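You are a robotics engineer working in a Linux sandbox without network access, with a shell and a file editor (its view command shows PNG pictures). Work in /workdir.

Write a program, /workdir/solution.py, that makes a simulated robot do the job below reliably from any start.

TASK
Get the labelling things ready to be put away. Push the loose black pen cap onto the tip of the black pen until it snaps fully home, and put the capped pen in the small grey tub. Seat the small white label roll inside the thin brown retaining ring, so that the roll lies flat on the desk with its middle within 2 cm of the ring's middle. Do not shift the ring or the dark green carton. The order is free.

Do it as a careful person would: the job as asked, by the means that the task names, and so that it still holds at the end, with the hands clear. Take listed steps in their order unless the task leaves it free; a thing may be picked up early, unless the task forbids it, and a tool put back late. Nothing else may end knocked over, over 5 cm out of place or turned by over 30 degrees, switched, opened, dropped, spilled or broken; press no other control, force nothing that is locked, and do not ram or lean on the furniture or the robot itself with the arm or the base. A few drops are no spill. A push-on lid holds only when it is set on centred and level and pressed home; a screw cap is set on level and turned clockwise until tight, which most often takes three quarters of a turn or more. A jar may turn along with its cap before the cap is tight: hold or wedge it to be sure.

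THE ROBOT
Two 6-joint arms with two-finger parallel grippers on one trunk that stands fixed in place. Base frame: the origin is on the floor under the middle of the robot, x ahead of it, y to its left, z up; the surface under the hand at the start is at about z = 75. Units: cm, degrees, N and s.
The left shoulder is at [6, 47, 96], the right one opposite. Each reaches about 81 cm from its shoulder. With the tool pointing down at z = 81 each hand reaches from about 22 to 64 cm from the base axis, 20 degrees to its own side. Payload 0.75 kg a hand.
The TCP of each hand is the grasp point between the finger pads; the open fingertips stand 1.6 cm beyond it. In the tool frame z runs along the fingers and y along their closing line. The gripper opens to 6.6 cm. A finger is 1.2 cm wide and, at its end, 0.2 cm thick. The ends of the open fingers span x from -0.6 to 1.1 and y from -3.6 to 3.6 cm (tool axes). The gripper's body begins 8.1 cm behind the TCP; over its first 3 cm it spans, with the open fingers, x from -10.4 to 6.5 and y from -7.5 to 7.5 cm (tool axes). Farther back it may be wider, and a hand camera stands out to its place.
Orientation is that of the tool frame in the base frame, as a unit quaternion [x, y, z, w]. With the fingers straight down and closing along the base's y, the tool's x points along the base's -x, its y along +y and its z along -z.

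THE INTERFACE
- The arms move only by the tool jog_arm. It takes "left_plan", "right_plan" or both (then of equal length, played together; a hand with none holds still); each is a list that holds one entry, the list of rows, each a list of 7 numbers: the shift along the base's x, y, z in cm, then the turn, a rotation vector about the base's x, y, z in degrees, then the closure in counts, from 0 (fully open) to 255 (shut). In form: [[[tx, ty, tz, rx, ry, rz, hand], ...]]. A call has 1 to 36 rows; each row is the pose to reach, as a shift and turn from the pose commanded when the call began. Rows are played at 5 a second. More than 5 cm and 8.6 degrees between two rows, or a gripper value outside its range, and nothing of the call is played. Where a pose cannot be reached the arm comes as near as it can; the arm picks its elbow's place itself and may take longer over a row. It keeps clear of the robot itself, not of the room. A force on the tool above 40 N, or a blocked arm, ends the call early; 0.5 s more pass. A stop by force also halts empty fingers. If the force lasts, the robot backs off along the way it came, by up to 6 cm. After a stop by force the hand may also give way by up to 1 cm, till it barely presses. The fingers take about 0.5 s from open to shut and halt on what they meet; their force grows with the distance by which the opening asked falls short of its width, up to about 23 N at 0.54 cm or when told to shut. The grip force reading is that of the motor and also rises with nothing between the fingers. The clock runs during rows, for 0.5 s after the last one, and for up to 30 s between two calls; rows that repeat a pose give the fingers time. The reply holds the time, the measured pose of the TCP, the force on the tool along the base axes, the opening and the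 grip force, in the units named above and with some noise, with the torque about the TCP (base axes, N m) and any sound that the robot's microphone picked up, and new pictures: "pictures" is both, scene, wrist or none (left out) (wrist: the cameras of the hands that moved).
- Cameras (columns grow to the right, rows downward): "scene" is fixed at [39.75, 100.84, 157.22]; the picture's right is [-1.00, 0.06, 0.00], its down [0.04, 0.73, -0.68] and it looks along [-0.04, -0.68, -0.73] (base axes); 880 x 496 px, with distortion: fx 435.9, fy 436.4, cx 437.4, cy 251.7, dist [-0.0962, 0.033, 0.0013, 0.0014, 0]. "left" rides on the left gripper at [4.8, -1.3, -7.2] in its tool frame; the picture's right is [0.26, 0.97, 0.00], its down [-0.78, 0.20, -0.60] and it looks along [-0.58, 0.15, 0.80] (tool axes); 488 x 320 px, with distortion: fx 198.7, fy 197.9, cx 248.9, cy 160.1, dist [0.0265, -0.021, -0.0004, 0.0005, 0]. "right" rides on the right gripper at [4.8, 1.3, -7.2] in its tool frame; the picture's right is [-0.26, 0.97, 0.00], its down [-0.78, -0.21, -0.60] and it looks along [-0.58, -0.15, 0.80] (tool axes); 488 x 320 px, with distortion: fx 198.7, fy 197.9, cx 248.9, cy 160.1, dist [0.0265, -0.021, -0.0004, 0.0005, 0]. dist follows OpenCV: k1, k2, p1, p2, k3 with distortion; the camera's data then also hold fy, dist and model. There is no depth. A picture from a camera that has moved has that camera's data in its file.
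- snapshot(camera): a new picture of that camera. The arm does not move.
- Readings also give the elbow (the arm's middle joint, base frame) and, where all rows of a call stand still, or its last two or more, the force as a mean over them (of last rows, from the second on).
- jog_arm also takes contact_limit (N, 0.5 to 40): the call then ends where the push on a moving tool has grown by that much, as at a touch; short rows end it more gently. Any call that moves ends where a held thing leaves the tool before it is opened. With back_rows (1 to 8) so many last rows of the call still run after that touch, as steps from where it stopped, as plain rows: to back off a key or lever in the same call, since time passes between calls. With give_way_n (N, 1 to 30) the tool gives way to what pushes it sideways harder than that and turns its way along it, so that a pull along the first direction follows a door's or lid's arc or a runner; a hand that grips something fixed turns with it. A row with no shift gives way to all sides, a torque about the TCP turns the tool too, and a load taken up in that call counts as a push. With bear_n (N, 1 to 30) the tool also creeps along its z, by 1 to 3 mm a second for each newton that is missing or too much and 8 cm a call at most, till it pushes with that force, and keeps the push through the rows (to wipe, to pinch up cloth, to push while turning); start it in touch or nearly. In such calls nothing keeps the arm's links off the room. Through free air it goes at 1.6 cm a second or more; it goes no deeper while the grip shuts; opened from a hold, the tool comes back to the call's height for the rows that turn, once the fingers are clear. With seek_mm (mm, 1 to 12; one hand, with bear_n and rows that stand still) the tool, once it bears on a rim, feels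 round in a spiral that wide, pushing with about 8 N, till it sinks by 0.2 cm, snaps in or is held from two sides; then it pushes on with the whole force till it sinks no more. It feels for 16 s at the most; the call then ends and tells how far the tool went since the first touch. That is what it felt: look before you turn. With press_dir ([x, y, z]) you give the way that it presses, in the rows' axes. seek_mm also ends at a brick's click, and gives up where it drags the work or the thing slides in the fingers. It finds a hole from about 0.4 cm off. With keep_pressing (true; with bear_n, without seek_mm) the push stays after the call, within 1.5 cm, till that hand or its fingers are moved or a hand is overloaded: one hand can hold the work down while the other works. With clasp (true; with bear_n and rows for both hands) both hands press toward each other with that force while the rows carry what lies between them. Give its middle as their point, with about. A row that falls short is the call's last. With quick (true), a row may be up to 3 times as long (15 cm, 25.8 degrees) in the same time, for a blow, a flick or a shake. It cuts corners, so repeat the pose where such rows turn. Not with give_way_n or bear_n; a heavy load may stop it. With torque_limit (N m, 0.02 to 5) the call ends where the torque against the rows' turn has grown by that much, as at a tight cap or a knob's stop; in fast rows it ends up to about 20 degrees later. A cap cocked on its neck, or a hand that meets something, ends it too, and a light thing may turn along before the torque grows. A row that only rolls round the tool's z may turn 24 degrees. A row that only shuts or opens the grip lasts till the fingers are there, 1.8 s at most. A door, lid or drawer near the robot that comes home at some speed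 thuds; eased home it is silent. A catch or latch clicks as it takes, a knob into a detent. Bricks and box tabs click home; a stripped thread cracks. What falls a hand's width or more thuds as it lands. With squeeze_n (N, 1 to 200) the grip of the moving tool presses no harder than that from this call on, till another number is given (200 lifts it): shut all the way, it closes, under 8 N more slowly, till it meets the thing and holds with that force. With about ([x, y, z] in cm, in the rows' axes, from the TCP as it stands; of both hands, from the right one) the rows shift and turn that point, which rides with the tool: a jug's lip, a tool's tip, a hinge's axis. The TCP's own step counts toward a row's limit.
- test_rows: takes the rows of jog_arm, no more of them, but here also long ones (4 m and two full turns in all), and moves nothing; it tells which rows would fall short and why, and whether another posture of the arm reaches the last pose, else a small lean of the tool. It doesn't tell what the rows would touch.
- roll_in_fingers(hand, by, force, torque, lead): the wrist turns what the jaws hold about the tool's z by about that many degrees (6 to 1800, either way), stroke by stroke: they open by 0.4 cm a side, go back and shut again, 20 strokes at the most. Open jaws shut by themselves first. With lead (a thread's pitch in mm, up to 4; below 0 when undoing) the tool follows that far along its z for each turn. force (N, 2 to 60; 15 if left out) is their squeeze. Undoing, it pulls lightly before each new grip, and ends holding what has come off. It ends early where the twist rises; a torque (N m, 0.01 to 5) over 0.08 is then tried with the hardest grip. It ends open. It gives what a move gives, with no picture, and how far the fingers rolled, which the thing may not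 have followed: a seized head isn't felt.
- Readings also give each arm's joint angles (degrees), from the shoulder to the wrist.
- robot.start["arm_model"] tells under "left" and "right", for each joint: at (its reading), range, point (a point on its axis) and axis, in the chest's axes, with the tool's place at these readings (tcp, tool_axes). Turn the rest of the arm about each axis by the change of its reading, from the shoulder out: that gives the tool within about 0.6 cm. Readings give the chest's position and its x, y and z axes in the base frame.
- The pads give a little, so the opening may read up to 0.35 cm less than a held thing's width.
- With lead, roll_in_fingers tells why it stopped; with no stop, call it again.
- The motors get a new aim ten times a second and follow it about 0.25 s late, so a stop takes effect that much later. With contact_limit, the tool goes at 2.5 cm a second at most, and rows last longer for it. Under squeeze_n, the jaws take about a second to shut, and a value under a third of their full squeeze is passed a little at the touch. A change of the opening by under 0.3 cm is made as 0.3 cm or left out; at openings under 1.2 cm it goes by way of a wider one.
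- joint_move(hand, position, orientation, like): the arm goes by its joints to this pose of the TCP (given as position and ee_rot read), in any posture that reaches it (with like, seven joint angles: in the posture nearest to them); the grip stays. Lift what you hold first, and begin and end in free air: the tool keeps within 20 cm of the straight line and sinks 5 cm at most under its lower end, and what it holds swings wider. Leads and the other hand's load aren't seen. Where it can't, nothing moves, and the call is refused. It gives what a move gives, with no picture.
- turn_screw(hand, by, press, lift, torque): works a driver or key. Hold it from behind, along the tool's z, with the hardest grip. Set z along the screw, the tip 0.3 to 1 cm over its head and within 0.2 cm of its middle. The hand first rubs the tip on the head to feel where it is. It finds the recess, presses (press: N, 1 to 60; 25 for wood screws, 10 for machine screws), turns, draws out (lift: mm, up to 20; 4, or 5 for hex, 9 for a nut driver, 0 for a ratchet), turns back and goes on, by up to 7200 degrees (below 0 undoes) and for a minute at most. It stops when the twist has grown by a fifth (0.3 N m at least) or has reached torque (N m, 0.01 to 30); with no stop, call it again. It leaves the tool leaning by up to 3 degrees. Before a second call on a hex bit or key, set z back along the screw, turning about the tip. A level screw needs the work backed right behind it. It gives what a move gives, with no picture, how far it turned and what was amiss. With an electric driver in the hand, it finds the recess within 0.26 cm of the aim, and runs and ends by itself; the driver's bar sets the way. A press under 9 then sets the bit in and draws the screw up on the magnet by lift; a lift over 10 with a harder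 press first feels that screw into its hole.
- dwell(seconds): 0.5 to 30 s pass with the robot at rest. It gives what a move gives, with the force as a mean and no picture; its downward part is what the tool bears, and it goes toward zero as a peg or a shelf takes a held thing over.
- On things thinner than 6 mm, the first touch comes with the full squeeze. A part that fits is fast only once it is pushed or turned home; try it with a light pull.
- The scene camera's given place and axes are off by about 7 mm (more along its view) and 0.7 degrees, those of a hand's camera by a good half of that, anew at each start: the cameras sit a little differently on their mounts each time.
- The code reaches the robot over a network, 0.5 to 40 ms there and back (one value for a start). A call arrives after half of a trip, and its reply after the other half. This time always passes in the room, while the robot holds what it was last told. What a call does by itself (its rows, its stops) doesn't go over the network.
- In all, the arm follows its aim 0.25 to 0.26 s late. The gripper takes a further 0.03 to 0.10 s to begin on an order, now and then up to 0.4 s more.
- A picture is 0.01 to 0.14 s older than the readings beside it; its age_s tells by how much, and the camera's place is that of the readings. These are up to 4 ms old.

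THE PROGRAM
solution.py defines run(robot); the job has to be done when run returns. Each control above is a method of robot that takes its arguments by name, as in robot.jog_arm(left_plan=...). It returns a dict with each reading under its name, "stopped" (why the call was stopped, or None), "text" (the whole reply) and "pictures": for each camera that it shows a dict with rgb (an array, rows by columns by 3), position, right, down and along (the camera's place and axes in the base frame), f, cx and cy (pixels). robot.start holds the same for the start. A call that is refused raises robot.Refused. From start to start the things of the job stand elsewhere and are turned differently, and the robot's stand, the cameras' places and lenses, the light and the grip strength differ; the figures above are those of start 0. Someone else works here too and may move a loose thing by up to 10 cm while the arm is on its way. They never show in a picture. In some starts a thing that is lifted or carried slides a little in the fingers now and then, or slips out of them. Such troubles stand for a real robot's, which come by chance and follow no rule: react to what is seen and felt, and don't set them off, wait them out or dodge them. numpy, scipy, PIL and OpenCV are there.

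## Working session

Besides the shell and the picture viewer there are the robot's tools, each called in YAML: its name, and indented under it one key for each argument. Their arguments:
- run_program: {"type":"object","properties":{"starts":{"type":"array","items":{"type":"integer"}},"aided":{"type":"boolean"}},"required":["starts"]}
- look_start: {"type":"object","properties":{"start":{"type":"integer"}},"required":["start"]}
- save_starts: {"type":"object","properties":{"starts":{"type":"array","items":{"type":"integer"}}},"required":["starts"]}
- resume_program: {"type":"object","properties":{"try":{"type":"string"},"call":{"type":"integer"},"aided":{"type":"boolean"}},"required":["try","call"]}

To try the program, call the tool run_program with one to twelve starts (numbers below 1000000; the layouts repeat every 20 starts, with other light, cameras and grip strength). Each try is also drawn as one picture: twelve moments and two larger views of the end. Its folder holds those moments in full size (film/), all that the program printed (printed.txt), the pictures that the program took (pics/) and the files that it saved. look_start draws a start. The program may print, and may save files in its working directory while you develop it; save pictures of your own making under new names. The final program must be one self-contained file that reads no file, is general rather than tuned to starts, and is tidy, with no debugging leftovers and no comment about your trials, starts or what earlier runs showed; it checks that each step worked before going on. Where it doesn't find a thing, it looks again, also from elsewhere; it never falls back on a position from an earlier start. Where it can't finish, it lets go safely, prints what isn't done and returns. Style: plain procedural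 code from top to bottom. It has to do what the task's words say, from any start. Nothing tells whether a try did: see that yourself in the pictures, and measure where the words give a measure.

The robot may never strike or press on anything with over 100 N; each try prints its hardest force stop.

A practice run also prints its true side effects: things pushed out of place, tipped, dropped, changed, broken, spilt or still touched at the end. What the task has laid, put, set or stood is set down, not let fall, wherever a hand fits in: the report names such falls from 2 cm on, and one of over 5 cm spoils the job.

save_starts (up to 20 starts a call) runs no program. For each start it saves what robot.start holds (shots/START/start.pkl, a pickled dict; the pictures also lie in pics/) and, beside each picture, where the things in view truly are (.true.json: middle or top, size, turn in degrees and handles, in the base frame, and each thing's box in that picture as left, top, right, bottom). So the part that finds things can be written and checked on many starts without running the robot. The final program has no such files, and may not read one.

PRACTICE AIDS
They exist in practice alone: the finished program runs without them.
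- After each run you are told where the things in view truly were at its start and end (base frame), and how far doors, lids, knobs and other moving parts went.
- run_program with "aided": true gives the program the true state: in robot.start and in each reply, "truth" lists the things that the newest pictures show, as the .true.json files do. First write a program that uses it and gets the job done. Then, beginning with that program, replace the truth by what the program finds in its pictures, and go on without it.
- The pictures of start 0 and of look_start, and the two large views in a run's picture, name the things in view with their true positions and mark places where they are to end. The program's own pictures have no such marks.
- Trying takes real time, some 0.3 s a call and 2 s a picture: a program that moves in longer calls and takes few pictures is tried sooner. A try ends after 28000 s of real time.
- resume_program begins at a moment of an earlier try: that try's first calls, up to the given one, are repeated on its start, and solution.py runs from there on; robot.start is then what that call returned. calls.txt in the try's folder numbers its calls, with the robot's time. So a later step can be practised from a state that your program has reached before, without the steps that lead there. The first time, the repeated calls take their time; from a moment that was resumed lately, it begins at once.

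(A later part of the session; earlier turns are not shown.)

```bash
cd /workdir && cat src/b_camera.py
```

```text
# ------------------------------------------------------------------- cameras

# A finger's outline in the tool frame; y counts from half the gap outwards.
FINGER_EDGES = np.array([[[0.85, 0.11, 1.6], [1.49, 1.48, -1.6]],
                         [[-0.12, -0.04, 1.6], [0.85, -0.04, 1.6]],
                         [[-1.87, 0.43, -3.4], [-0.12, -0.04, 1.6]]])
FINGER_HULL = np.array([[0.85, -0.04, 1.6], [0.85, 0.11, 1.6], [-0.12, -0.04, 1.6], [-3.0, 0.7, -6.5],
                        [1.5, 1.5, -1.6], [2.2, 0.3, -2.5], [2.4, 2.4, -3.0], [2.4, 2.6, -6.5], [2.4, 0.7, -6.5]])


def view_of(reply, hand):
    picture = reply["pictures"][hand]
    left, _, right = np.linalg.svd(np.array([picture[key] for key in ("right", "down", "along")]).T)
    place, axes = chain(hand, ARMS[hand]["read"])[:2]
    lens = np.array([[picture["f"], 0, picture["cx"]], [0, picture["fy"], picture["cy"]], [0, 0, 1]])
    view = dict(hand=hand, read=ARMS[hand]["read"], gap=ARMS[hand]["gap"], rgb=picture["rgb"],
                lens=lens, dist=np.array(picture["dist"], float),
                seat=axes.T @ (picture["position"] - place), seat_axes=axes.T @ left @ right)
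    view["soft"] = cv2.GaussianBlur(picture["rgb"].astype(np.float32), (0, 0), 0.6)
    view["black"] = blackness(place_camera(view))
    return view


def blackness(view):
    """How like black plastic each pixel is, from 0 to 1; the fingers tell the colour cast."""
    tone = np.log(cv2.GaussianBlur(view["soft"], (0, 0), 0.6) + 12)
    light = cv2.morphologyEx(view["soft"].mean(2), cv2.MORPH_OPEN, np.ones((5, 5), np.uint8))
    fingers = (view["free"] == 0) & (light <= np.median(light[view["free"] == 0]))
    tone -= np.median(tone[fingers], axis=0)
    unlike = (np.maximum(tone @ [-0.5, 1, -0.5] + 0.015, 0) / 0.1
              + np.maximum(np.abs(tone @ [1, 0, -1] + 0.08) - 0.12, 0) / 0.3
              + np.maximum(light / np.percentile(light, 93) - 0.42, 0) / 0.45)
    return np.clip(1 - unlike, 0, 1).astype(np.float32)


def look(robot, hand):
    return view_of(robot.snapshot(camera=hand), hand)


def place_camera(view):
    """Put a view's camera where the calibration has it."""
    arm = ARMS[view["hand"]]
    view["tcp"], view["tool"], view["hinges"], view["points"] = chain(view["hand"], view["read"] + arm["offset"])
    view["eye"] = view["tcp"] + view["tool"] @ (view["seat"] + arm["mount"][:3])
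    view["axes"] = view["tool"] @ turn(arm["mount"][3:]) @ view["seat_axes"]
    view["free"] = free_area(view)
    return view


def project(view, points):
    """Pixels of points; those behind the camera fall far outside the picture."""
    local = (np.asarray(points, float) - view["eye"]) @ view["axes"]
    x, y = (np.clip(local[..., i] / np.maximum(local[..., 2], 1e-3), -50, 50) for i in (0, 1))
    k1, k2, p1, p2, k3 = view["dist"]
    square = np.minimum(x * x + y * y, 2.6)
    gain = 1 + square * (k1 + square * (k2 + square * k3))
    x, y = (x * gain + 2 * p1 * x * y + p2 * (square + 2 * x * x),
            y * gain + 2 * p2 * x * y + p1 * (square + 2 * y * y))
    lens = view["lens"]
    return np.stack([x * lens[0, 0] + lens[0, 2], y * lens[1, 1] + lens[1, 2]], -1)


def rays(view, pixels):
    ideal = cv2.undistortPoints(np.asarray(pixels, float).reshape(-1, 1, 2), view["lens"], view["dist"])
    return unit(np.c_[ideal.reshape(-1, 2), np.ones(len(ideal))] @ view["axes"].T)


def finger_points(tcp, tool, gap, shape, side):
    return tcp + ((shape + [0, gap / 2, 0]) * [1, side, 1]) @ tool.T


def blot(view, mask, points, margin):
    """Clear a mask within the hull of some points."""
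    pixels = project(view, points[(points - view["eye"]) @ view["axes"][:, 2] > 0.2])
    if len(pixels) > 2:
        hull = cv2.convexHull(np.round(pixels).astype(np.int32))
        cv2.fillConvexPoly(mask, hull, 0)
        cv2.polylines(mask, [hull], True, 0, 2 * margin + 1)


def free_area(view):
    """The part of the picture that the hand's own fingers leave free."""
    mask = np.zeros(view["rgb"].shape[:2], np.uint8)
    mask[2:-2, 2:-2] = 1
    for side in (-1, 1):
        blot(view, mask, finger_points(view["tcp"], view["tool"], view["gap"], FINGER_HULL, side), 4)
    return mask


def sample(image, pixels):
    if image.ndim == 3:
        return np.stack([sample(image[..., i], pixels) for i in range(image.shape[2])], -1)
    return map_coordinates(image, [pixels[..., 1], pixels[..., 0]], order=1, mode="nearest")


def peak(scores, offsets):
    """For each row of scores the offset of the best, between samples, and that score."""
    rows, best = np.arange(len(scores)), np.clip(scores.argmax(1), 1, scores.shape[1] - 2)
    before, top, after = scores[rows, best - 1], scores[rows, best], scores[rows, best + 1]
    between = np.clip(0.5 * (before - after) / np.minimum(before - 2 * top + after, -1e-9), -1, 1)
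    return offsets[best] + between * (offsets[1] - offsets[0]), top


def soften(errors, scale):
    """Residuals whose squares make a Cauchy loss."""
    return np.sign(errors) * scale * np.sqrt(np.log1p((errors / scale) ** 2))


# --------------------------------------------------------------- calibration

def mount_from_fingers(views):
    """A camera's mount error, and the weight of that finding, from the open fingers' outline."""
    bright = np.percentile([view["soft"].mean(2) for view in views], 85, axis=0)
    view = dict(views[0])
    shares = np.linspace(0.1, 0.9, 12)[:, None]
    edge = np.vstack([a + (b - a) * shares for a, b in FINGER_EDGES])
    ahead = edge + 0.02 * np.repeat(FINGER_EDGES[:, 1] - FINGER_EDGES[:, 0], len(shares), 0)
    middle = np.c_[np.full(len(edge), 0.4), np.zeros(len(edge)), np.minimum(edge[:, 2], 1.0)]
    edge, ahead, middle = (np.vstack([finger_points(0, np.eye(3), view["gap"], shape, side) for side in (-1, 1)])
                           for shape in (edge, ahead, middle))

    def seen(mount, points):
        view["eye"], view["axes"] = view["seat"] + mount[:3], turn(mount[3:]) @ view["seat_axes"]
        return project(view, points)

    mount = np.zeros(6)
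    for span in (24, 16, 8, 4, 2):
        pixels = seen(mount, edge)
        normals = unit(seen(mount, ahead) - pixels)[:, ::-1] * [1, -1]
        normals *= np.sign(((pixels - seen(mount, middle)) * normals).sum(1))[:, None]
        offsets = np.arange(-span - 1, span + 1.1, 0.5)
        profile = sample(bright, pixels[:, None] + normals[:, None] * offsets[:, None])
        offset, _ = peak(profile[:, 2:] - profile[:, :-2], offsets[1:-1])
        found = pixels + normals * offset[:, None]
        fit = least_squares(lambda m: np.r_[soften(((seen(m, edge) - found) * normals).sum(1), span / 4) * 0.7,
                                            m / 0.3], mount)
        mount = fit.x
    return mount, fit.jac.T @ fit.jac


def spots_of(view):
    if "spots" not in view:
        grey = np.sqrt(cv2.GaussianBlur(view["rgb"].astype(np.float32).mean(2), (0, 0), 0.5))
        grey = np.clip(grey * 235 / np.percentile(grey, 98), 0, 255).astype(np.uint8)
        sift = cv2.SIFT_create(1200, contrastThreshold=0.015, enable_precise_upscale=True)
        keys, marks = sift.detectAndCompute(grey, cv2.erode(view["free"], np.ones((15, 15), np.uint8)))
        if marks is None:
            return np.zeros((0, 3)), np.zeros((0, 128), np.float32)
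        local = rays(view, [key.pt for key in keys]) @ view["axes"]
        view["spots"] = local / local[:, 2:], np.sqrt(marks / marks.sum(1, keepdims=True))
    return view["spots"]


def on_desk(view, local):
    """Where lines of sight, given in the camera's axes, come down among the things on the desk."""
    sight = unit(local @ view["axes"].T)
    return view["eye"] + sight * ((77.0 - view["eye"][2]) / np.minimum(sight[:, 2:], -0.15))


def tracks_in(views):
    """Spots that several views show, each as a list of (view, spot)."""
    parent = {}

    def root(item):
        while parent.setdefault(item, item) != item:
            item = parent[item]
        return item

    for i, j in itertools.combinations(range(len(views)), 2):
        (here, marks), (there, others) = spots_of(views[i]), spots_of(views[j])
        if min(len(here), len(there)) < 10:
            continue
        pairs = np.array([(best.queryIdx, best.trainIdx) for best, second in
                          cv2.BFMatcher().knnMatch(marks, others, k=2) if best.distance < 0.78 * second.distance])
        if len(pairs) < 10:
            continue
        apart = on_desk(views[i], here[pairs[:, 0]]) - on_desk(views[j], there[pairs[:, 1]])
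        pairs = pairs[np.linalg.norm(apart, axis=1) < 16]
        if len(pairs) < 10:
            continue
        _, agree = cv2.findEssentialMat(here[pairs[:, 0], :2], there[pairs[:, 1], :2], np.eye(3),
                                        cv2.RANSAC, 0.999, 0.005)
        if agree is not None and agree.sum() >= 9:
            for a, b in pairs[agree.ravel() > 0]:
                parent[root((i, a))] = root((j, b))
    tracks = {}
    for item in list(parent):
        tracks.setdefault(root(item), []).append(item)
    return [track for track in tracks.values() if len({view for view, _ in track}) == len(track)]


def calibrate(views):
    """Bundle adjustment for both arms' joint offsets and camera mounts.

    Tells how many spots each view has that agree with the result.
    """
    tracks = tracks_in(views)
    if len(tracks) < 20:
        return np.zeros(len(views))
    spots = np.array([np.median([on_desk(views[i], spots_of(views[i])[0][[k]])[0] for i, k in track], axis=0)
                      for track in tracks])
    guess = spots.copy()
    seen_in = np.array([i for track in tracks for i, _ in track])
    seen_spot = np.repeat(np.arange(len(tracks)), [len(track) for track in tracks])
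    seen_at = np.array([spots_of(views[i])[0][k, :2] for track in tracks for i, k in track])
    column = np.array([12 * HANDS.index(view["hand"]) for view in views])[seen_in]
    focal = views[0]["lens"][0, 0]
    prior, centre = np.zeros((24, 24)), np.zeros(24)
    for first, hand in zip((0, 12), HANDS):
        prior[first:first + 6, first:first + 6] = np.diag(np.array([1.5, 1.0, 1.5, 3.0, 3.0, 3.0]) ** -2)
        centre[first + 6:first + 12], prior[first + 6:first + 12, first + 6:first + 12] = ARMS[hand]["fingers"]
    for step in range(36):
        eye, axes, tool, hinges, points = (np.array([view[key] for view in views])[seen_in]
                                           for key in ("eye", "axes", "tool", "hinges", "points"))
        sight = spots[seen_spot] - eye
        local = np.einsum("nij,ni->nj", axes, sight)
        depth = np.maximum(local[:, 2:], 3.0)
        errors = (local[:, :2] / depth - seen_at) * focal
        scale = max(0.5, 20 * 0.8 ** step)
        weight = 1.5 / np.sqrt(1 + (errors ** 2).sum(1) / scale ** 2) / (2 * scale) ** 0.5
        by_spot = (axes[:, :, :2] - axes[:, :, 2:] * (local[:, :2] / depth)[:, None]) * (focal / depth[:, None])
        by_spot = by_spot.transpose(0, 2, 1) * weight[:, None, None]
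        tool_axes = tool.transpose(0, 2, 1)
        motions = np.concatenate([np.radians(np.cross(hinges, spots[seen_spot][:, None] - points)), tool_axes,
                                  np.radians(np.cross(tool_axes, sight[:, None]))], 1)
        by_arm = np.zeros((len(errors), 2, 24))
        for first in (0, 12):
            by_arm[column == first, :, first:first + 12] = -(by_spot @ motions.transpose(0, 2, 1))[column == first]
        weighted = errors * weight[:, None]
        own = np.tile(np.eye(3) * 0.002, (len(spots), 1, 1))
        shared, pull = np.zeros((len(spots), 3, 24)), 0.002 * (spots - guess)
        np.add.at(own, seen_spot, by_spot.transpose(0, 2, 1) @ by_spot)
        np.add.at(shared, seen_spot, by_spot.transpose(0, 2, 1) @ by_arm)
        np.add.at(pull, seen_spot, np.einsum("nki,nk->ni", by_spot, weighted))
        own = np.linalg.inv(own)
        state = np.concatenate([np.r_[ARMS[hand]["offset"], ARMS[hand]["mount"]] for hand in HANDS])
        rows, reduced = by_arm.reshape(-1, 24), (own @ shared).reshape(-1, 24)
        change = -np.linalg.solve(rows.T @ rows + prior - shared.reshape(-1, 24).T @ reduced,
                                  rows.T @ weighted.ravel() + prior @ (state - centre) - reduced.T @ pull.ravel())
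        spots -= np.einsum("nij,nj->ni", own, pull + shared @ change)
        for hand, values in zip(HANDS, (state + change).reshape(2, 12)):
            ARMS[hand]["offset"], ARMS[hand]["mount"] = values[:6], values[6:]
        for view in views:
            place_camera(view)
    return np.bincount(seen_in[np.linalg.norm(errors, axis=1) < 0.8], minlength=len(views))
```

```bash
cd /workdir && cat src/c_shapes.py src/d_find.py
```

```text
# -------------------------------------------------------------------- shapes
# Each gives the edges that an eye sees, as points and tangents in the thing's own frame.

# Radius along x, which points to the pen's tip and to the cap's mouth.
PEN_PROFILE = np.array([[-6.4, 0.48], [1.6, 0.48], [5.05, 0.46], [5.25, 0.3], [5.7, 0.19]])
PEN_RINGS = [(-6.4, 0.48, -1), (-5.4, 0.48, 0), (1.6, 0.48, 0), (5.7, 0.19, 0)]
CAP_PROFILE = np.array([[-1.8, 0.33], [-1.0, 0.49], [1.8, 0.5]])
CAP_RINGS = [(-1.8, 0.33, -1), (1.8, 0.5, 1)]
CLIP_PROFILE = np.array([[-1.15, 0.11], [2.35, 0.11]])
CLIP_AT = np.array([0.0, 0.68, 0.0])
CARTON = np.array([16.5, 10.0, 10.3])
TUB = np.array([12.8, 9.8, 6.0])
ROLL_RADIUS, CORE_RADIUS, ROLL_HEIGHT = 4.0, 1.25, 3.6
RING_RADIUS = 4.75
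AXIS = np.array([1.0, 0.0, 0.0])


def joined(parts):
    return tuple(np.vstack(column) for column in zip(*parts))


def circle(radius, count):
    angles = np.linspace(0, 2 * np.pi, count, endpoint=False)
    outward = np.c_[np.cos(angles), np.sin(angles), np.zeros(count)]
    return outward * radius, np.cross(UP, outward)


def lathe_edges(profile, rings, eye):
    """The outline of a turned part; its tangents run the same way round it."""
    along = np.arange(profile[0, 0] + 0.1, profile[-1, 0], 0.2)
    radius = np.interp(along, *profile.T)
    slope = np.gradient(radius, along)[:, None]
    across = unit(np.cross(AXIS, eye))
    parts = [(np.outer(along, AXIS) + side * np.outer(radius, across), -side * AXIS - slope * across)
             for side in (-1, 1)]
    for at, radius, end in rings:
        points, tangents = (np.roll(part, 1, axis=1) for part in circle(radius, int(72 * radius)))
        half = -1 if end * (eye[0] - at) > 0 else 1
        shown = half * points @ unit(eye * [0, 1, 1]) > 0.3 * radius
        parts.append((points[shown] + at * AXIS, tangents[shown] * half * (end or 1)))
    return joined(parts)


def pen_edges(eye):
    return lathe_edges(PEN_PROFILE, PEN_RINGS, eye)


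def cap_edges(eye):
    """The common outline of the cap's body and its clip."""
    body, body_tangents = lathe_edges(CAP_PROFILE, CAP_RINGS, eye)
    clip, clip_tangents = lathe_edges(CLIP_PROFILE, [], eye - CLIP_AT)
    clip += CLIP_AT

    def outside(points, tangents, profile):
        sight = unit(eye - points)
        points = points + 0.15 * np.cross(sight, tangents)
        nearest = points - sight * ((points * sight)[:, 1:].sum(1) / (sight[:, 1:] ** 2).sum(1))[:, None]
        return np.linalg.norm(nearest[:, 1:], axis=1) > np.interp(nearest[:, 0], *profile.T, -1, -1) + 0.02

    of_body = outside(body - CLIP_AT, body_tangents, CLIP_PROFILE)
    of_clip = outside(clip, clip_tangents, CAP_PROFILE)
    return joined([(body[of_body], body_tangents[of_body]), (clip[of_clip], clip_tangents[of_clip])])


def carton_edges(eye):
    """The outline of the box, and the edges of its top; the origin is the top's middle."""
    parts, middle = [], -UP * CARTON / 2
    for length, first, second in ((0, 1, 2), (1, 0, 2), (2, 0, 1)):
        for signs in itertools.product((-1, 1), repeat=2):
            corner = np.zeros(3)
            corner[[first, second]] = signs * CARTON[[first, second]] / 2
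            facing = (eye - middle - corner)[[first, second]] * signs > 0
            if facing.sum() == 1:
                steps = np.arange(0.6, CARTON[length] - 0.4, 0.6) - CARTON[length] / 2
                tangents = np.tile(np.eye(3)[length], (len(steps), 1))
                parts.append((middle + corner + tangents * steps[:, None], tangents))
    return joined(parts)


def tub_edges(eye):
    """The rim, with its rounded corners; the origin is the rim's middle."""
    corners, tangents = circle(1.3, 16)
    half = TUB[:2] / 2 - 1.3
    corners[:, :2] += np.sign(np.round(corners[:, :2], 6)) * half
    parts = [(corners, tangents)]
    for length, side in itertools.product((0, 1), (-1, 1)):
        steps = np.linspace(-half[length], half[length], int(4 * half[length]))
        tangents = np.tile(np.eye(3)[length], (len(steps), 1))
        parts.append((tangents * steps[:, None] + np.eye(3)[1 - length] * side * TUB / 2, tangents))
    return joined(parts)


def roll_edges(eye):
    """The top's outer and inner edge, and the near side of the foot; the origin is the top's middle."""
    rim, tangents = circle(ROLL_RADIUS, 48)
    near = (rim * (eye - rim)).sum(1) > ROLL_RADIUS * 2
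    return joined([(rim, tangents), circle(CORE_RADIUS, 20), (rim[near] - UP * ROLL_HEIGHT, tangents[near])])


def ring_edges(eye):
    return circle(RING_RADIUS, 72)


# ------------------------------------------------------------------- fitting

def edge_scores(view, pixels, normals, offsets, edges):
    """How much of an edge lies at each offset across a contour.

    The ring is a thin dark line, and the cap is told from what is round it by its blackness.
    """
    wide = np.r_[offsets[0] - [2.0, 1.5, 1.0, 0.5], offsets, offsets[-1] + [0.5, 1.0, 1.5, 2.0]]
    across = pixels[:, None] + normals[:, None] * wide[:, None]
    along = (normals[:, ::-1] * [1, -1])[:, None]
    image = view["black" if edges is cap_edges else "soft"]
    profile = np.mean([sample(image, across + step * along) for step in (-1.5, 0, 1.5)], axis=0)
    free = sample(view["free"], across[:, 4:-4]) > 0
    if edges is cap_edges:
        return np.maximum(profile[:, 1:-7] - profile[:, 7:-1], 0) * free * 1.4
    if edges is ring_edges:
        change = np.maximum((np.minimum(profile[:, 8:], profile[:, :-8]) - profile[:, 4:-4]).mean(2), 0) * 3
    else:
        change = np.linalg.norm(profile[:, 5:-3] - profile[:, 3:-5], axis=2)
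    change /= np.sqrt(profile.mean((1, 2)) + 30)[:, None]
    return change / (change + 0.8) * free


def contour(view, edges, place, axes):
    """A thing's edges in a view: pixels, normals, and how each moves along its normal with the pose."""
    points, tangents = edges((view["eye"] - place) @ axes)
    points, tangents = points @ axes.T, tangents @ axes.T
    pixels = project(view, place + points)
    shown = sample(view["free"], pixels) > 0
    points, tangents, pixels = points[shown], tangents[shown], pixels[shown]
    normals = unit(project(view, place + points + 0.01 * tangents) - pixels)[:, ::-1] * [1, -1]
    slopes = np.stack([((project(view, place + points + 0.01 * axis) - pixels) * normals).sum(1) * 100
                       for axis in np.eye(3)], 1)
    return pixels, normals, np.c_[slopes @ axes, np.radians(np.cross(points, slopes)) @ axes]


def fit_edges(views, edges, place, axes, spread, search=True):
    """Fit a shape to the edges in some views, from a pose that is known to within spread.

    The spread is three shifts and three turns in the thing's own axes. Gives the pose, the
    mean strength of the edges found, and how many points of them the views show.
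    """
    spread = np.array(spread, float) + 1e-4
    state, chance = np.zeros(6 + 2 * len(views)), np.random.default_rng(0)
    prior = np.diag(np.r_[spread, np.full(2 * len(views), 0.7)] ** -2)
    for span in ([16] if search else []) + [3, 2, 1.5, 1.5, 1.5]:
        offsets, rows, scores = np.arange(-span - 0.5, span + 0.6, 0.5), [], []
        for k, view in enumerate(views):
            pixels, normals, slopes = contour(view, edges, place + axes @ state[:3], axes @ turn(state[3:6]))
            scores.append(edge_scores(view, pixels + state[6 + 2 * k:8 + 2 * k], normals, offsets, edges))
            rows.append(np.c_[slopes, np.kron(np.eye(len(views))[k], normals)])
        rows, scores = np.vstack(rows), np.vstack(scores)
        if len(rows) < 12:
            return place, axes, 0.0, 0
        if span > 3:
            scores = cv2.GaussianBlur(scores, (7, 1), 1.5)
            for scale in (1.0, 0.5, 0.25):
                tries = state[:6] + chance.normal(size=(1500, 6)) * spread * scale
                tries[0] = state[:6]
                at = np.clip(np.round((tries @ rows[:, :6].T - offsets[0]) * 2), 0, len(offsets) - 1).astype(int)
                worth = scores[np.arange(len(scores)), at].mean(1) - 0.004 * ((tries / spread) ** 2).sum(1)
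                state[:6] = tries[worth.argmax()]
            continue
        found, strength = peak(scores * np.exp(-0.15 * (offsets / span) ** 2), offsets)
        change = np.zeros(len(state))
        for _ in range(4):
            weights = 2 * strength ** 2 / (1 + ((found - rows @ change) / (0.3 * span)) ** 2)
            change = np.linalg.solve((rows.T * weights) @ rows + prior, (rows.T * weights) @ found - prior @ state)
        state += change
    support = np.mean(strength * (np.abs(found - rows @ change) < 0.9))
    return place + axes @ state[:3], axes @ turn(state[3:6]), support, len(rows)

# ------------------------------------------------------------------- finding

DESK = 75.0
CELL = 0.2
GRID = np.stack(np.meshgrid(np.arange(24.0, 72.0, CELL), np.arange(-54.0, 54.0, CELL), indexing="ij"), -1)
# For each thing: its edges, its origin's height over what it lies on, the headings to try,
# and the least match and edge strength that count as found.
SHAPES = {"carton": (carton_edges, CARTON[2], range(0, 180, 3), 0.25, 0.55),
          "tub": (tub_edges, TUB[2], range(0, 180, 4), 0.3, 0.5),
          "roll": (roll_edges, ROLL_HEIGHT, [0], 0.35, 0.55),
          "ring": (ring_edges, 0.1, [0], 0.2, 0.4),
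          "pen": (pen_edges, 0.5, range(0, 360, 3), 0.17, 0.56),
          "cap": (cap_edges, 0.5, range(0, 360, 8), 0.22, 0.62)}
# Strips (from x, to x, at y) in pairs: the pen is lighter at the first, the cap blacker.
CONTRASTS = {"pen": [((-5.1, -4.0, 0), (-6.2, -5.7, 0)), ((-5.1, -4.0, 0), (2.0, 3.2, 0)),
                     ((0.3, 1.2, 0), (2.0, 3.2, 0)), ((0.3, 1.2, 0), (3.5, 4.8, 0))],
             "cap": [((-0.5, 1.4, 0), (-0.5, 1.5, 1.2)), ((-1.4, 0.0, 0), (-0.5, 1.5, -0.9)),
                     ((0.6, 1.4, 0), (2.4, 3.0, 0)), ((-1.4, 0.0, 0), (-3.0, -2.4, 0))]}
THINGS = {}


def box_corners(place, axes, size):
    return place + (np.array(list(itertools.product((-0.5, 0.5), (-0.5, 0.5), (-1, 0)))) * size) @ axes.T


def edge_map(views, height, name):
    """The edges that views agree on in a level plane, as vectors at twice their angle."""
    grid = np.dstack([GRID, np.full(GRID.shape[:2], height)])
    total, weights = np.zeros(GRID.shape, np.float32), np.full(GRID.shape[:2], 0.3, np.float32)
    for view in views:
        pixels = project(view, grid).astype(np.float32)
        sight = view["eye"] - grid
        distance = np.linalg.norm(sight, axis=2)
        weight = cv2.erode(cv2.remap(view["free"], pixels, None, cv2.INTER_NEAREST), np.ones((5, 5), np.uint8))
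        weight = weight * np.clip(30 * sight[..., 2] / distance ** 2, 0, 1) ** 2
        image = np.dstack([view["black"] * 2] * 3) if name == "cap" else np.sqrt(view["soft"] + 30)
        fine = cv2.remap(image, cv2.resize(pixels, None, fx=2, fy=2), None, cv2.INTER_LINEAR)
        image = cv2.resize(fine, None, fx=0.5, fy=0.5, interpolation=cv2.INTER_AREA)
        by_x, by_y = cv2.Sobel(image, -1, 0, 1), cv2.Sobel(image, -1, 1, 0)
        doubled = np.dstack([(by_x ** 2 - by_y ** 2).sum(2), 2 * (by_x * by_y).sum(2)])
        total += doubled * (weight / ((by_x ** 2 + by_y ** 2).sum(2) + 4.0))[..., None]
        weights += weight
    return cv2.GaussianBlur(total / weights[..., None], (0, 0), 1.0)


def contrast(views, name, places, headings):
    """How well the colours fit a thing at each of some places, from 0 to 1."""
    if name not in CONTRASTS:
        return np.ones(len(places))
    pairs, angles = np.array(CONTRASTS[name]), np.radians(headings)[:, None, None, None]
    x, y = np.linspace(pairs[..., 0], pairs[..., 1], 4, axis=-1), pairs[..., 2:]
    points = places[:, None, None, None] + np.stack([x * np.cos(angles) - y * np.sin(angles),
                                                     x * np.sin(angles) + y * np.cos(angles), 0 * x * angles], -1)
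    total, weights = 0.0, 1e-3
    for view in views:
        pixels = project(view, points)
        sight = view["eye"] - places
        weight = (sample(view["free"], pixels) > 0).all((2, 3)) * (30 * sight[:, 2:] / (sight ** 2).sum(1)[:, None]) ** 2
        image = view["black"] * 1.4 if name == "cap" else np.log(view["soft"].mean(2) + 12) * 2.4
        values = sample(image, pixels).mean(3)
        total, weights = total + weight * np.clip(values[..., 0] - values[..., 1], -1, 1.5), weights + weight
    return np.clip(total / weights, 0, 1).min(1)


def candidates(views, name, height, allowed):
    """The few places and headings where a thing best matches the views at a height."""
    edges, _, headings = SHAPES[name][:3]
    field, scores = edge_map(views, height, name), []
    points, tangents = edges(UP * 1000)
    half = int(np.linalg.norm(points, axis=1).max() / CELL) + 2
    for heading in headings:
        cells = np.round(points @ turn(UP * heading).T / CELL).astype(int) + half
        angles = 2 * np.radians(heading_of(tangents.T) + heading + 90)
        kernel = np.zeros((2 * half + 1, 2 * half + 1, 2), np.float32)
        np.add.at(kernel, (cells[:, 0], cells[:, 1]), np.c_[np.cos(angles), np.sin(angles)] / len(points))
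        scores.append(sum(cv2.filter2D(field[..., i], -1, kernel[..., i]) for i in (0, 1)) * allowed)
    scores = np.array(scores)
    which, row, column = np.unravel_index(np.argpartition(-scores.ravel(), 8000)[:8000], scores.shape)
    places, headings = np.c_[GRID[row, column], np.full(len(row), height)], np.array(headings)[which]
    scores = scores[which, row, column] * contrast(views, name, places, headings)
    found = []
    while len(found) < 3 and scores.max() > 0.08:
        best = scores.argmax()
        found.append((places[best], headings[best], scores[best]))
        scores[(np.linalg.norm(places - places[best], axis=1) < 1.5) & (np.cos(np.radians(headings - headings[best])) > 0.5)] = 0
    return found


def rests(name):
    """The levels that a thing may lie on, each with the cells of the grid where it may."""
    free = (GRID[..., 0] > 28) & (GRID[..., 0] < 68)
    if name == "carton":
        return [(DESK, free)]
    place, axes = THINGS["carton"]
    on_carton = (np.abs((GRID - place[:2]) @ axes[:2, :2]) < CARTON[:2] / 2).all(2)
    if name == "cap" and "pen" in THINGS:
        pen, pen_axes = THINGS["pen"]
        free &= (np.abs((GRID - pen[:2]) @ pen_axes[:2, :2]) > [6.0, 0.9]).any(2)
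    levels = [(place[2] - CARTON[2], free & ~on_carton)]
    return levels + [(place[2], free & on_carton)] * (name in CONTRASTS)


def find(views, name):
    """Find a thing in some views and note where it is. Tells whether it was found."""
    edges, rise, _, least_score, least_support = SHAPES[name]
    height_spread = 0.12 if name in CONTRASTS else 0.3
    fits = []
    for level, allowed in rests(name):
        for place, heading, score in candidates(views, name, level + rise, allowed):
            for roll in (-22, -158) if name == "cap" else (0,):
                if score > least_score:
                    fit = fit_edges(views, edges, place, turn(UP * heading) @ turn(AXIS * roll),
                                    [0.25, 0.25, height_spread, 0.5, 0.5, 3])
                    fits.append((fit[2] * score ** 0.3, fit))
    fits = [(worth, fit) for worth, fit in fits if fit[2] > least_support]
    if fits:
        THINGS[name] = max(fits, key=lambda item: item[0])[1][:2]
    return bool(fits)
```

```bash
cd /workdir && cat dev/t2.py dev/harness.py dev/ld.py dev/show.py dev/crop.py dev/mont.py
```

```text
SURVEY=[((36,28,108),(0,0,0,False)),((46,33,102),(-45,5,10,False)),((32,20,101),(-5,25,25,False)),((42,16,103),(35,8,-10,False)),
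 ((43,31,103),(-90,40,0,True)),((46,24,98),(-90,55,55,True)),((46,16,99),(-90,45,0,True)),((49,15,101),(0,40,-15,True))]
def mirrored(hand,place,how):
    s=SIDE[hand]; return np.array(place)*[1.,s,1],lean(how[0]*s,how[1],how[2]*s,how[3])
def run(robot):
    set_up(robot)
    views=[]
    for place,how in SURVEY:
        swing(robot,{h:mirrored(h,place,how) for h in HANDS})
        views+=[look(robot,h) for h in HANDS]
    for h in HANDS:
        ARMS[h]['fingers']=mount_from_fingers([v for v in views if v['hand']==h]); note(h,ARMS[h]['fingers'][0])
    note(calibrate(views))
    for h in HANDS: note(h,ARMS[h]['offset'],ARMS[h]['mount'])
    T={x['name']:np.array(x['centre']) for l in _LOG for x in l[2].get('truth') or [] if 'centre' in x}
    pen,cap=T['gel pen'],T['pen cap']
    def go(h,p,R,sw=False):
        (swing if sw else glide)(robot,{h:(p,R)}); look(robot,h)
    swing(robot,{'right':(np.array([42,-30,100.]),lean(90,55,0,True))})
    go('left',pen+[-3,3.5,7],lean(0,45,-25,True))
    go('left',pen+[-3,-1,7],lean(0,45,-20,True))
    go('left',pen+[-1,0.5,3],lean(0,45,-20,True))
    glide(robot,{'left':(np.array([46,25,100.]),lean(0,45,-20,True))})
    go('right',cap+[-3,-3,7],lean(90,50,-15,True))
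    go('right',cap+[3,-3,7],lean(90,50,10,True))
    go('right',cap+[0,-2,3],lean(90,55,0,True))

# ---- dev harness
import pickle as _pk, time as _tm, traceback as _tb
_LOG=[]
_NOTES=open('notes.txt','w')
def note(*a):
    print(len(_LOG)-1,*[np.round(x,2).tolist() if isinstance(x,(np.ndarray,float,np.floating)) else x for x in a],file=_NOTES,flush=True)
class _Rec:
    def __init__(s,r): s.r=r; s.start=r.start; s.Refused=r.Refused; _LOG.append(('start',{},r.start,None))
    def __getattr__(s,n):
        def f(**kw):
            o=getattr(s.r,n)(**kw)
            import sys
            fr=sys._getframe(1); st=[]
            while fr and fr.f_code.co_name!='run': st.append(fr.f_code.co_name); fr=fr.f_back
            _LOG.append((n,kw,o,dict(stack=st[::-1],cal={h:(ARMS[h]['offset'].copy(),ARMS[h]['mount'].copy()) for h in HANDS})))
            extra=[l for l in o['text'].split('\n') if not l.startswith(('time','left','right','chest','taken'))]
            if o['stopped'] or extra: note('REPLY',n,'/'.join(st[::-1]),o['stopped'],extra)
            return o
        return f
_run=run
def run(robot):
    try: _run(_Rec(robot))
    except Exception: note(_tb.format_exc()); raise
    finally: _pk.dump(_LOG,open('log.pkl','wb')); note('cpu',_tm.process_time())
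import pickle,sys,glob,numpy as np,cv2
np.set_printoptions(precision=2,suppress=True,linewidth=200)
def note(*a): print(*[np.round(x,2).tolist() if isinstance(x,(np.ndarray,float,np.floating)) else x for x in a])
for _f in sorted(glob.glob('/workdir/src/*.py')): exec(compile(open(_f).read(),_f,'exec'))
from mont import mont
class R0: pass
def load_run(path,cal=True):
    L=pickle.load(open(path+'/log.pkl','rb')); r=R0(); r.start=L[0][2]; set_up(r)
    if cal:
        for h in HANDS: ARMS[h]['offset'],ARMS[h]['mount']=L[-1][3]['cal'][h]
    V=[]
    for i,(n,kw,o,ex) in enumerate(L):
        if 'left_ee_rot' in o: take_readings(o)
        if n=='snapshot' and kw['camera'] in HANDS:
            v=view_of(o,kw['camera']); v['call']=i; v['stack']=ex['stack']; v['truth']=o.get('truth'); V.append(v)
    return L,V
NAMES={'carton':'sealed cragfil carton','tub':'desk waste tub','roll':'small label roll','ring':'brown rubber band','pen':'gel pen','cap':'pen cap'}
def truth(L,upto=None):
    T={}
    for l in L[:upto]:
        for x in l[2].get('truth') or []: T[x['name']]=x
    out={}
    for k,n in NAMES.items():
        if n in T: out[k]=np.array(T[n]['centre'])+[0,0,{'carton':5.15,'tub':3,'roll':1.8}.get(k,0)],T[n].get('yaw',0),T[n].get('tilt',0)
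    return out
import sys; sys.path.insert(0,'/workdir/dev')
from ld import *
L,V=load_run(sys.argv[1]); a,b=int(sys.argv[2]),int(sys.argv[3]); cols=int(sys.argv[4]) if len(sys.argv)>4 else 3
sc=float(sys.argv[5]) if len(sys.argv)>5 else 1
ims=[]
def box(v,im,c,s,yaw,col):
    R=turn([0,0,yaw]); P=np.array(list(itertools.product([-.5,.5],repeat=3)))*s@R.T+c
    for i in range(8):
        for j in range(i):
            if bin(i^j).count('1')==1:
                q=project(v,np.linspace(P[i],P[j],12))
                for x in q: 
                    if abs(x).max()<2000: cv2.circle(im,tuple(np.round(x*16).astype(int)),8,col,-1,16,4)
for v in V[a:b]:
    im=np.ascontiguousarray(v['rgb'][...,::-1]).copy()
    if len(sys.argv)>6:
        cs,_=cv2.findContours(1-v['free'],cv2.RETR_LIST,cv2.CHAIN_APPROX_NONE); cv2.drawContours(im,cs,-1,(255,0,255),1)
        for t in v['truth'] or []:
            if t['name'] in ('sealed cragfil carton',): box(v,im,np.array(t['centre']),np.array(t['size']),t['yaw'],(0,0,255))
    ims.append(im)
mont(ims,cols,'/workdir/v/a.png',sc,0.8,[f"{a+i} {v['hand'][0]} c{v['call']}" for i,v in enumerate(V[a:b])])
print(len(V))
from ld import *
def crop(v,c,r,size=400,gamma=0.6):
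    x,y=c; s=size/(2*r)
    M=np.array([[s,0,size/2-s*x],[0,s,size/2-s*y]])
    im=cv2.warpAffine(np.ascontiguousarray(v['rgb'][...,::-1]),M,(size,size),flags=cv2.INTER_CUBIC)
    return (255*(im/255.)**gamma).astype(np.uint8),M
def draw(v,edges,place,axes,size=400,r=None,gamma=0.6):
    px,_,_=contour(v,edges,place,axes)
    if len(px)==0: return np.zeros((size,size,3),np.uint8)
    c=(px.max(0)+px.min(0))/2; r=r or max(25,(px.max(0)-px.min(0)).max()*0.6)
    im,M=crop(v,c,r,size,gamma)
    for q in px@M[:,:2].T+M[:,2]: cv2.circle(im,tuple(np.round(q*16).astype(int)),18,(0,0,255),-1,16,4)
    return im
def unwrap(v,place,axes,x0,x1,hw=1.2,s=100,gamma=0.6):
    a=axes[:,0]; u=unit(np.cross(a,v['eye']-place))
    X,Y=np.meshgrid(np.arange(x0,x1,1/s),np.arange(-hw,hw,1/s))
    p=project(v,place+X[...,None]*a+Y[...,None]*u).astype(np.float32)
    im=cv2.remap(np.ascontiguousarray(v['rgb'][...,::-1]),p[...,0],p[...,1],cv2.INTER_CUBIC)
    im=(255*(im/255.)**gamma).astype(np.uint8)
    for x in np.arange(np.ceil(x0*2)/2,x1,0.5):
        for y in (-1,-0.5,0,0.5,1): cv2.circle(im,(int(round((x-x0)*s)),int(round((y+hw)*s))),2 if x%1==0 else 1,(0,255,255) if x else (0,0,255),-1)
    return im
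import sys,cv2,numpy as np
def mont(ims,cols,out,scale=1,gamma=1,labels=None):
    o=[]
    for i,im in enumerate(ims):
        if isinstance(im,str): im=cv2.imread(im)
        im=(255*(im/255.)**gamma).astype(np.uint8)
        if scale!=1: im=cv2.resize(im,None,fx=scale,fy=scale,interpolation=cv2.INTER_CUBIC if scale>1 else cv2.INTER_AREA)
        im=np.ascontiguousarray(im)
        if labels: cv2.putText(im,str(labels[i]),(3,14),0,0.5,(0,255,255),1)
        o.append(im)
    H=max(i.shape[0] for i in o);W=max(i.shape[1] for i in o)
    o=[cv2.copyMakeBorder(i,0,H-i.shape[0],0,W-i.shape[1],0) for i in o]
    while len(o)%cols:o.append(o[0]*0)
    cv2.imwrite(out,np.vstack([np.hstack(o[i:i+cols]) for i in range(0,len(o),cols)]))
if __name__=='__main__':
    mont(sys.argv[4:],int(sys.argv[1]),'/workdir/v/a.png',float(sys.argv[2]),float(sys.argv[3]),[a.split('/')[-1] for a in sys.argv[4:]])
```

View /workdir/start0/pics/000_scene.png

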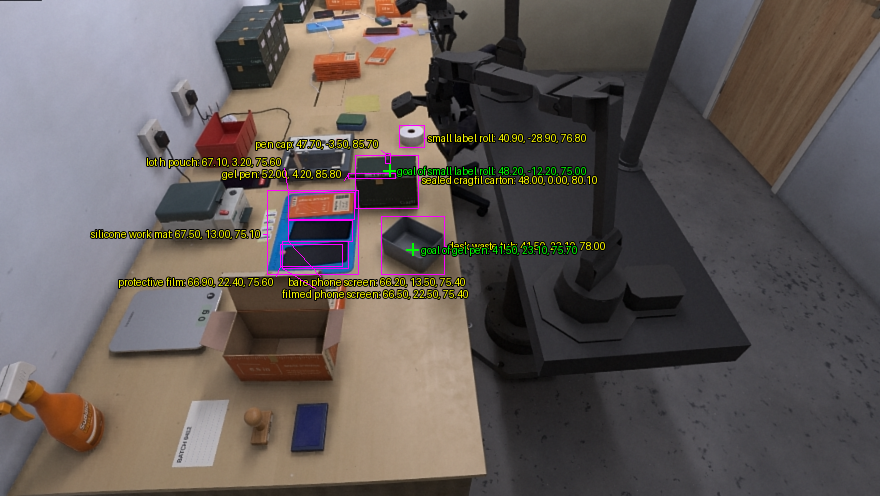

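```bash
cd /workdir; python3 dev/show.py runs/008_start5 14 22 3 1; cat runs/008_start5/notes.txt; ls runs/008_start5 runs/008_start5/film
```

```text
22
25 left [0.38, -0.37, -0.04, -0.01, 0.01, 0.05]
25 right [0.27, 0.1, 0.47, -0.17, 0.08, 0.07]
25 [46, 57, 71, 80, 35, 23, 35, 49, 7, 5, 85, 93, 62, 77, 87, 85]
25 left [-0.36, -0.05, -0.02, -0.1, 1.41, -1.23] [0.43, -0.39, -0.01, -0.08, -0.4, 0.02]
25 right [0.28, 0.08, -0.1, 0.25, -0.28, 2.86] [0.31, 0.05, 0.46, -0.45, -0.17, -0.07]
40 cpu 3.57
runs/008_start5:
calls.txt
film
film.png
log.pkl
notes.txt
pics
printed.txt
solution.py

runs/008_start5/film:
00_0s.png
01_5s.png
02_12s.png
03_12s.png
04_20s.png
05_33s.png
06_47s.png
07_52s.png
08_58s.png
09_58s.png
10_64s.png
11_65s.png
```

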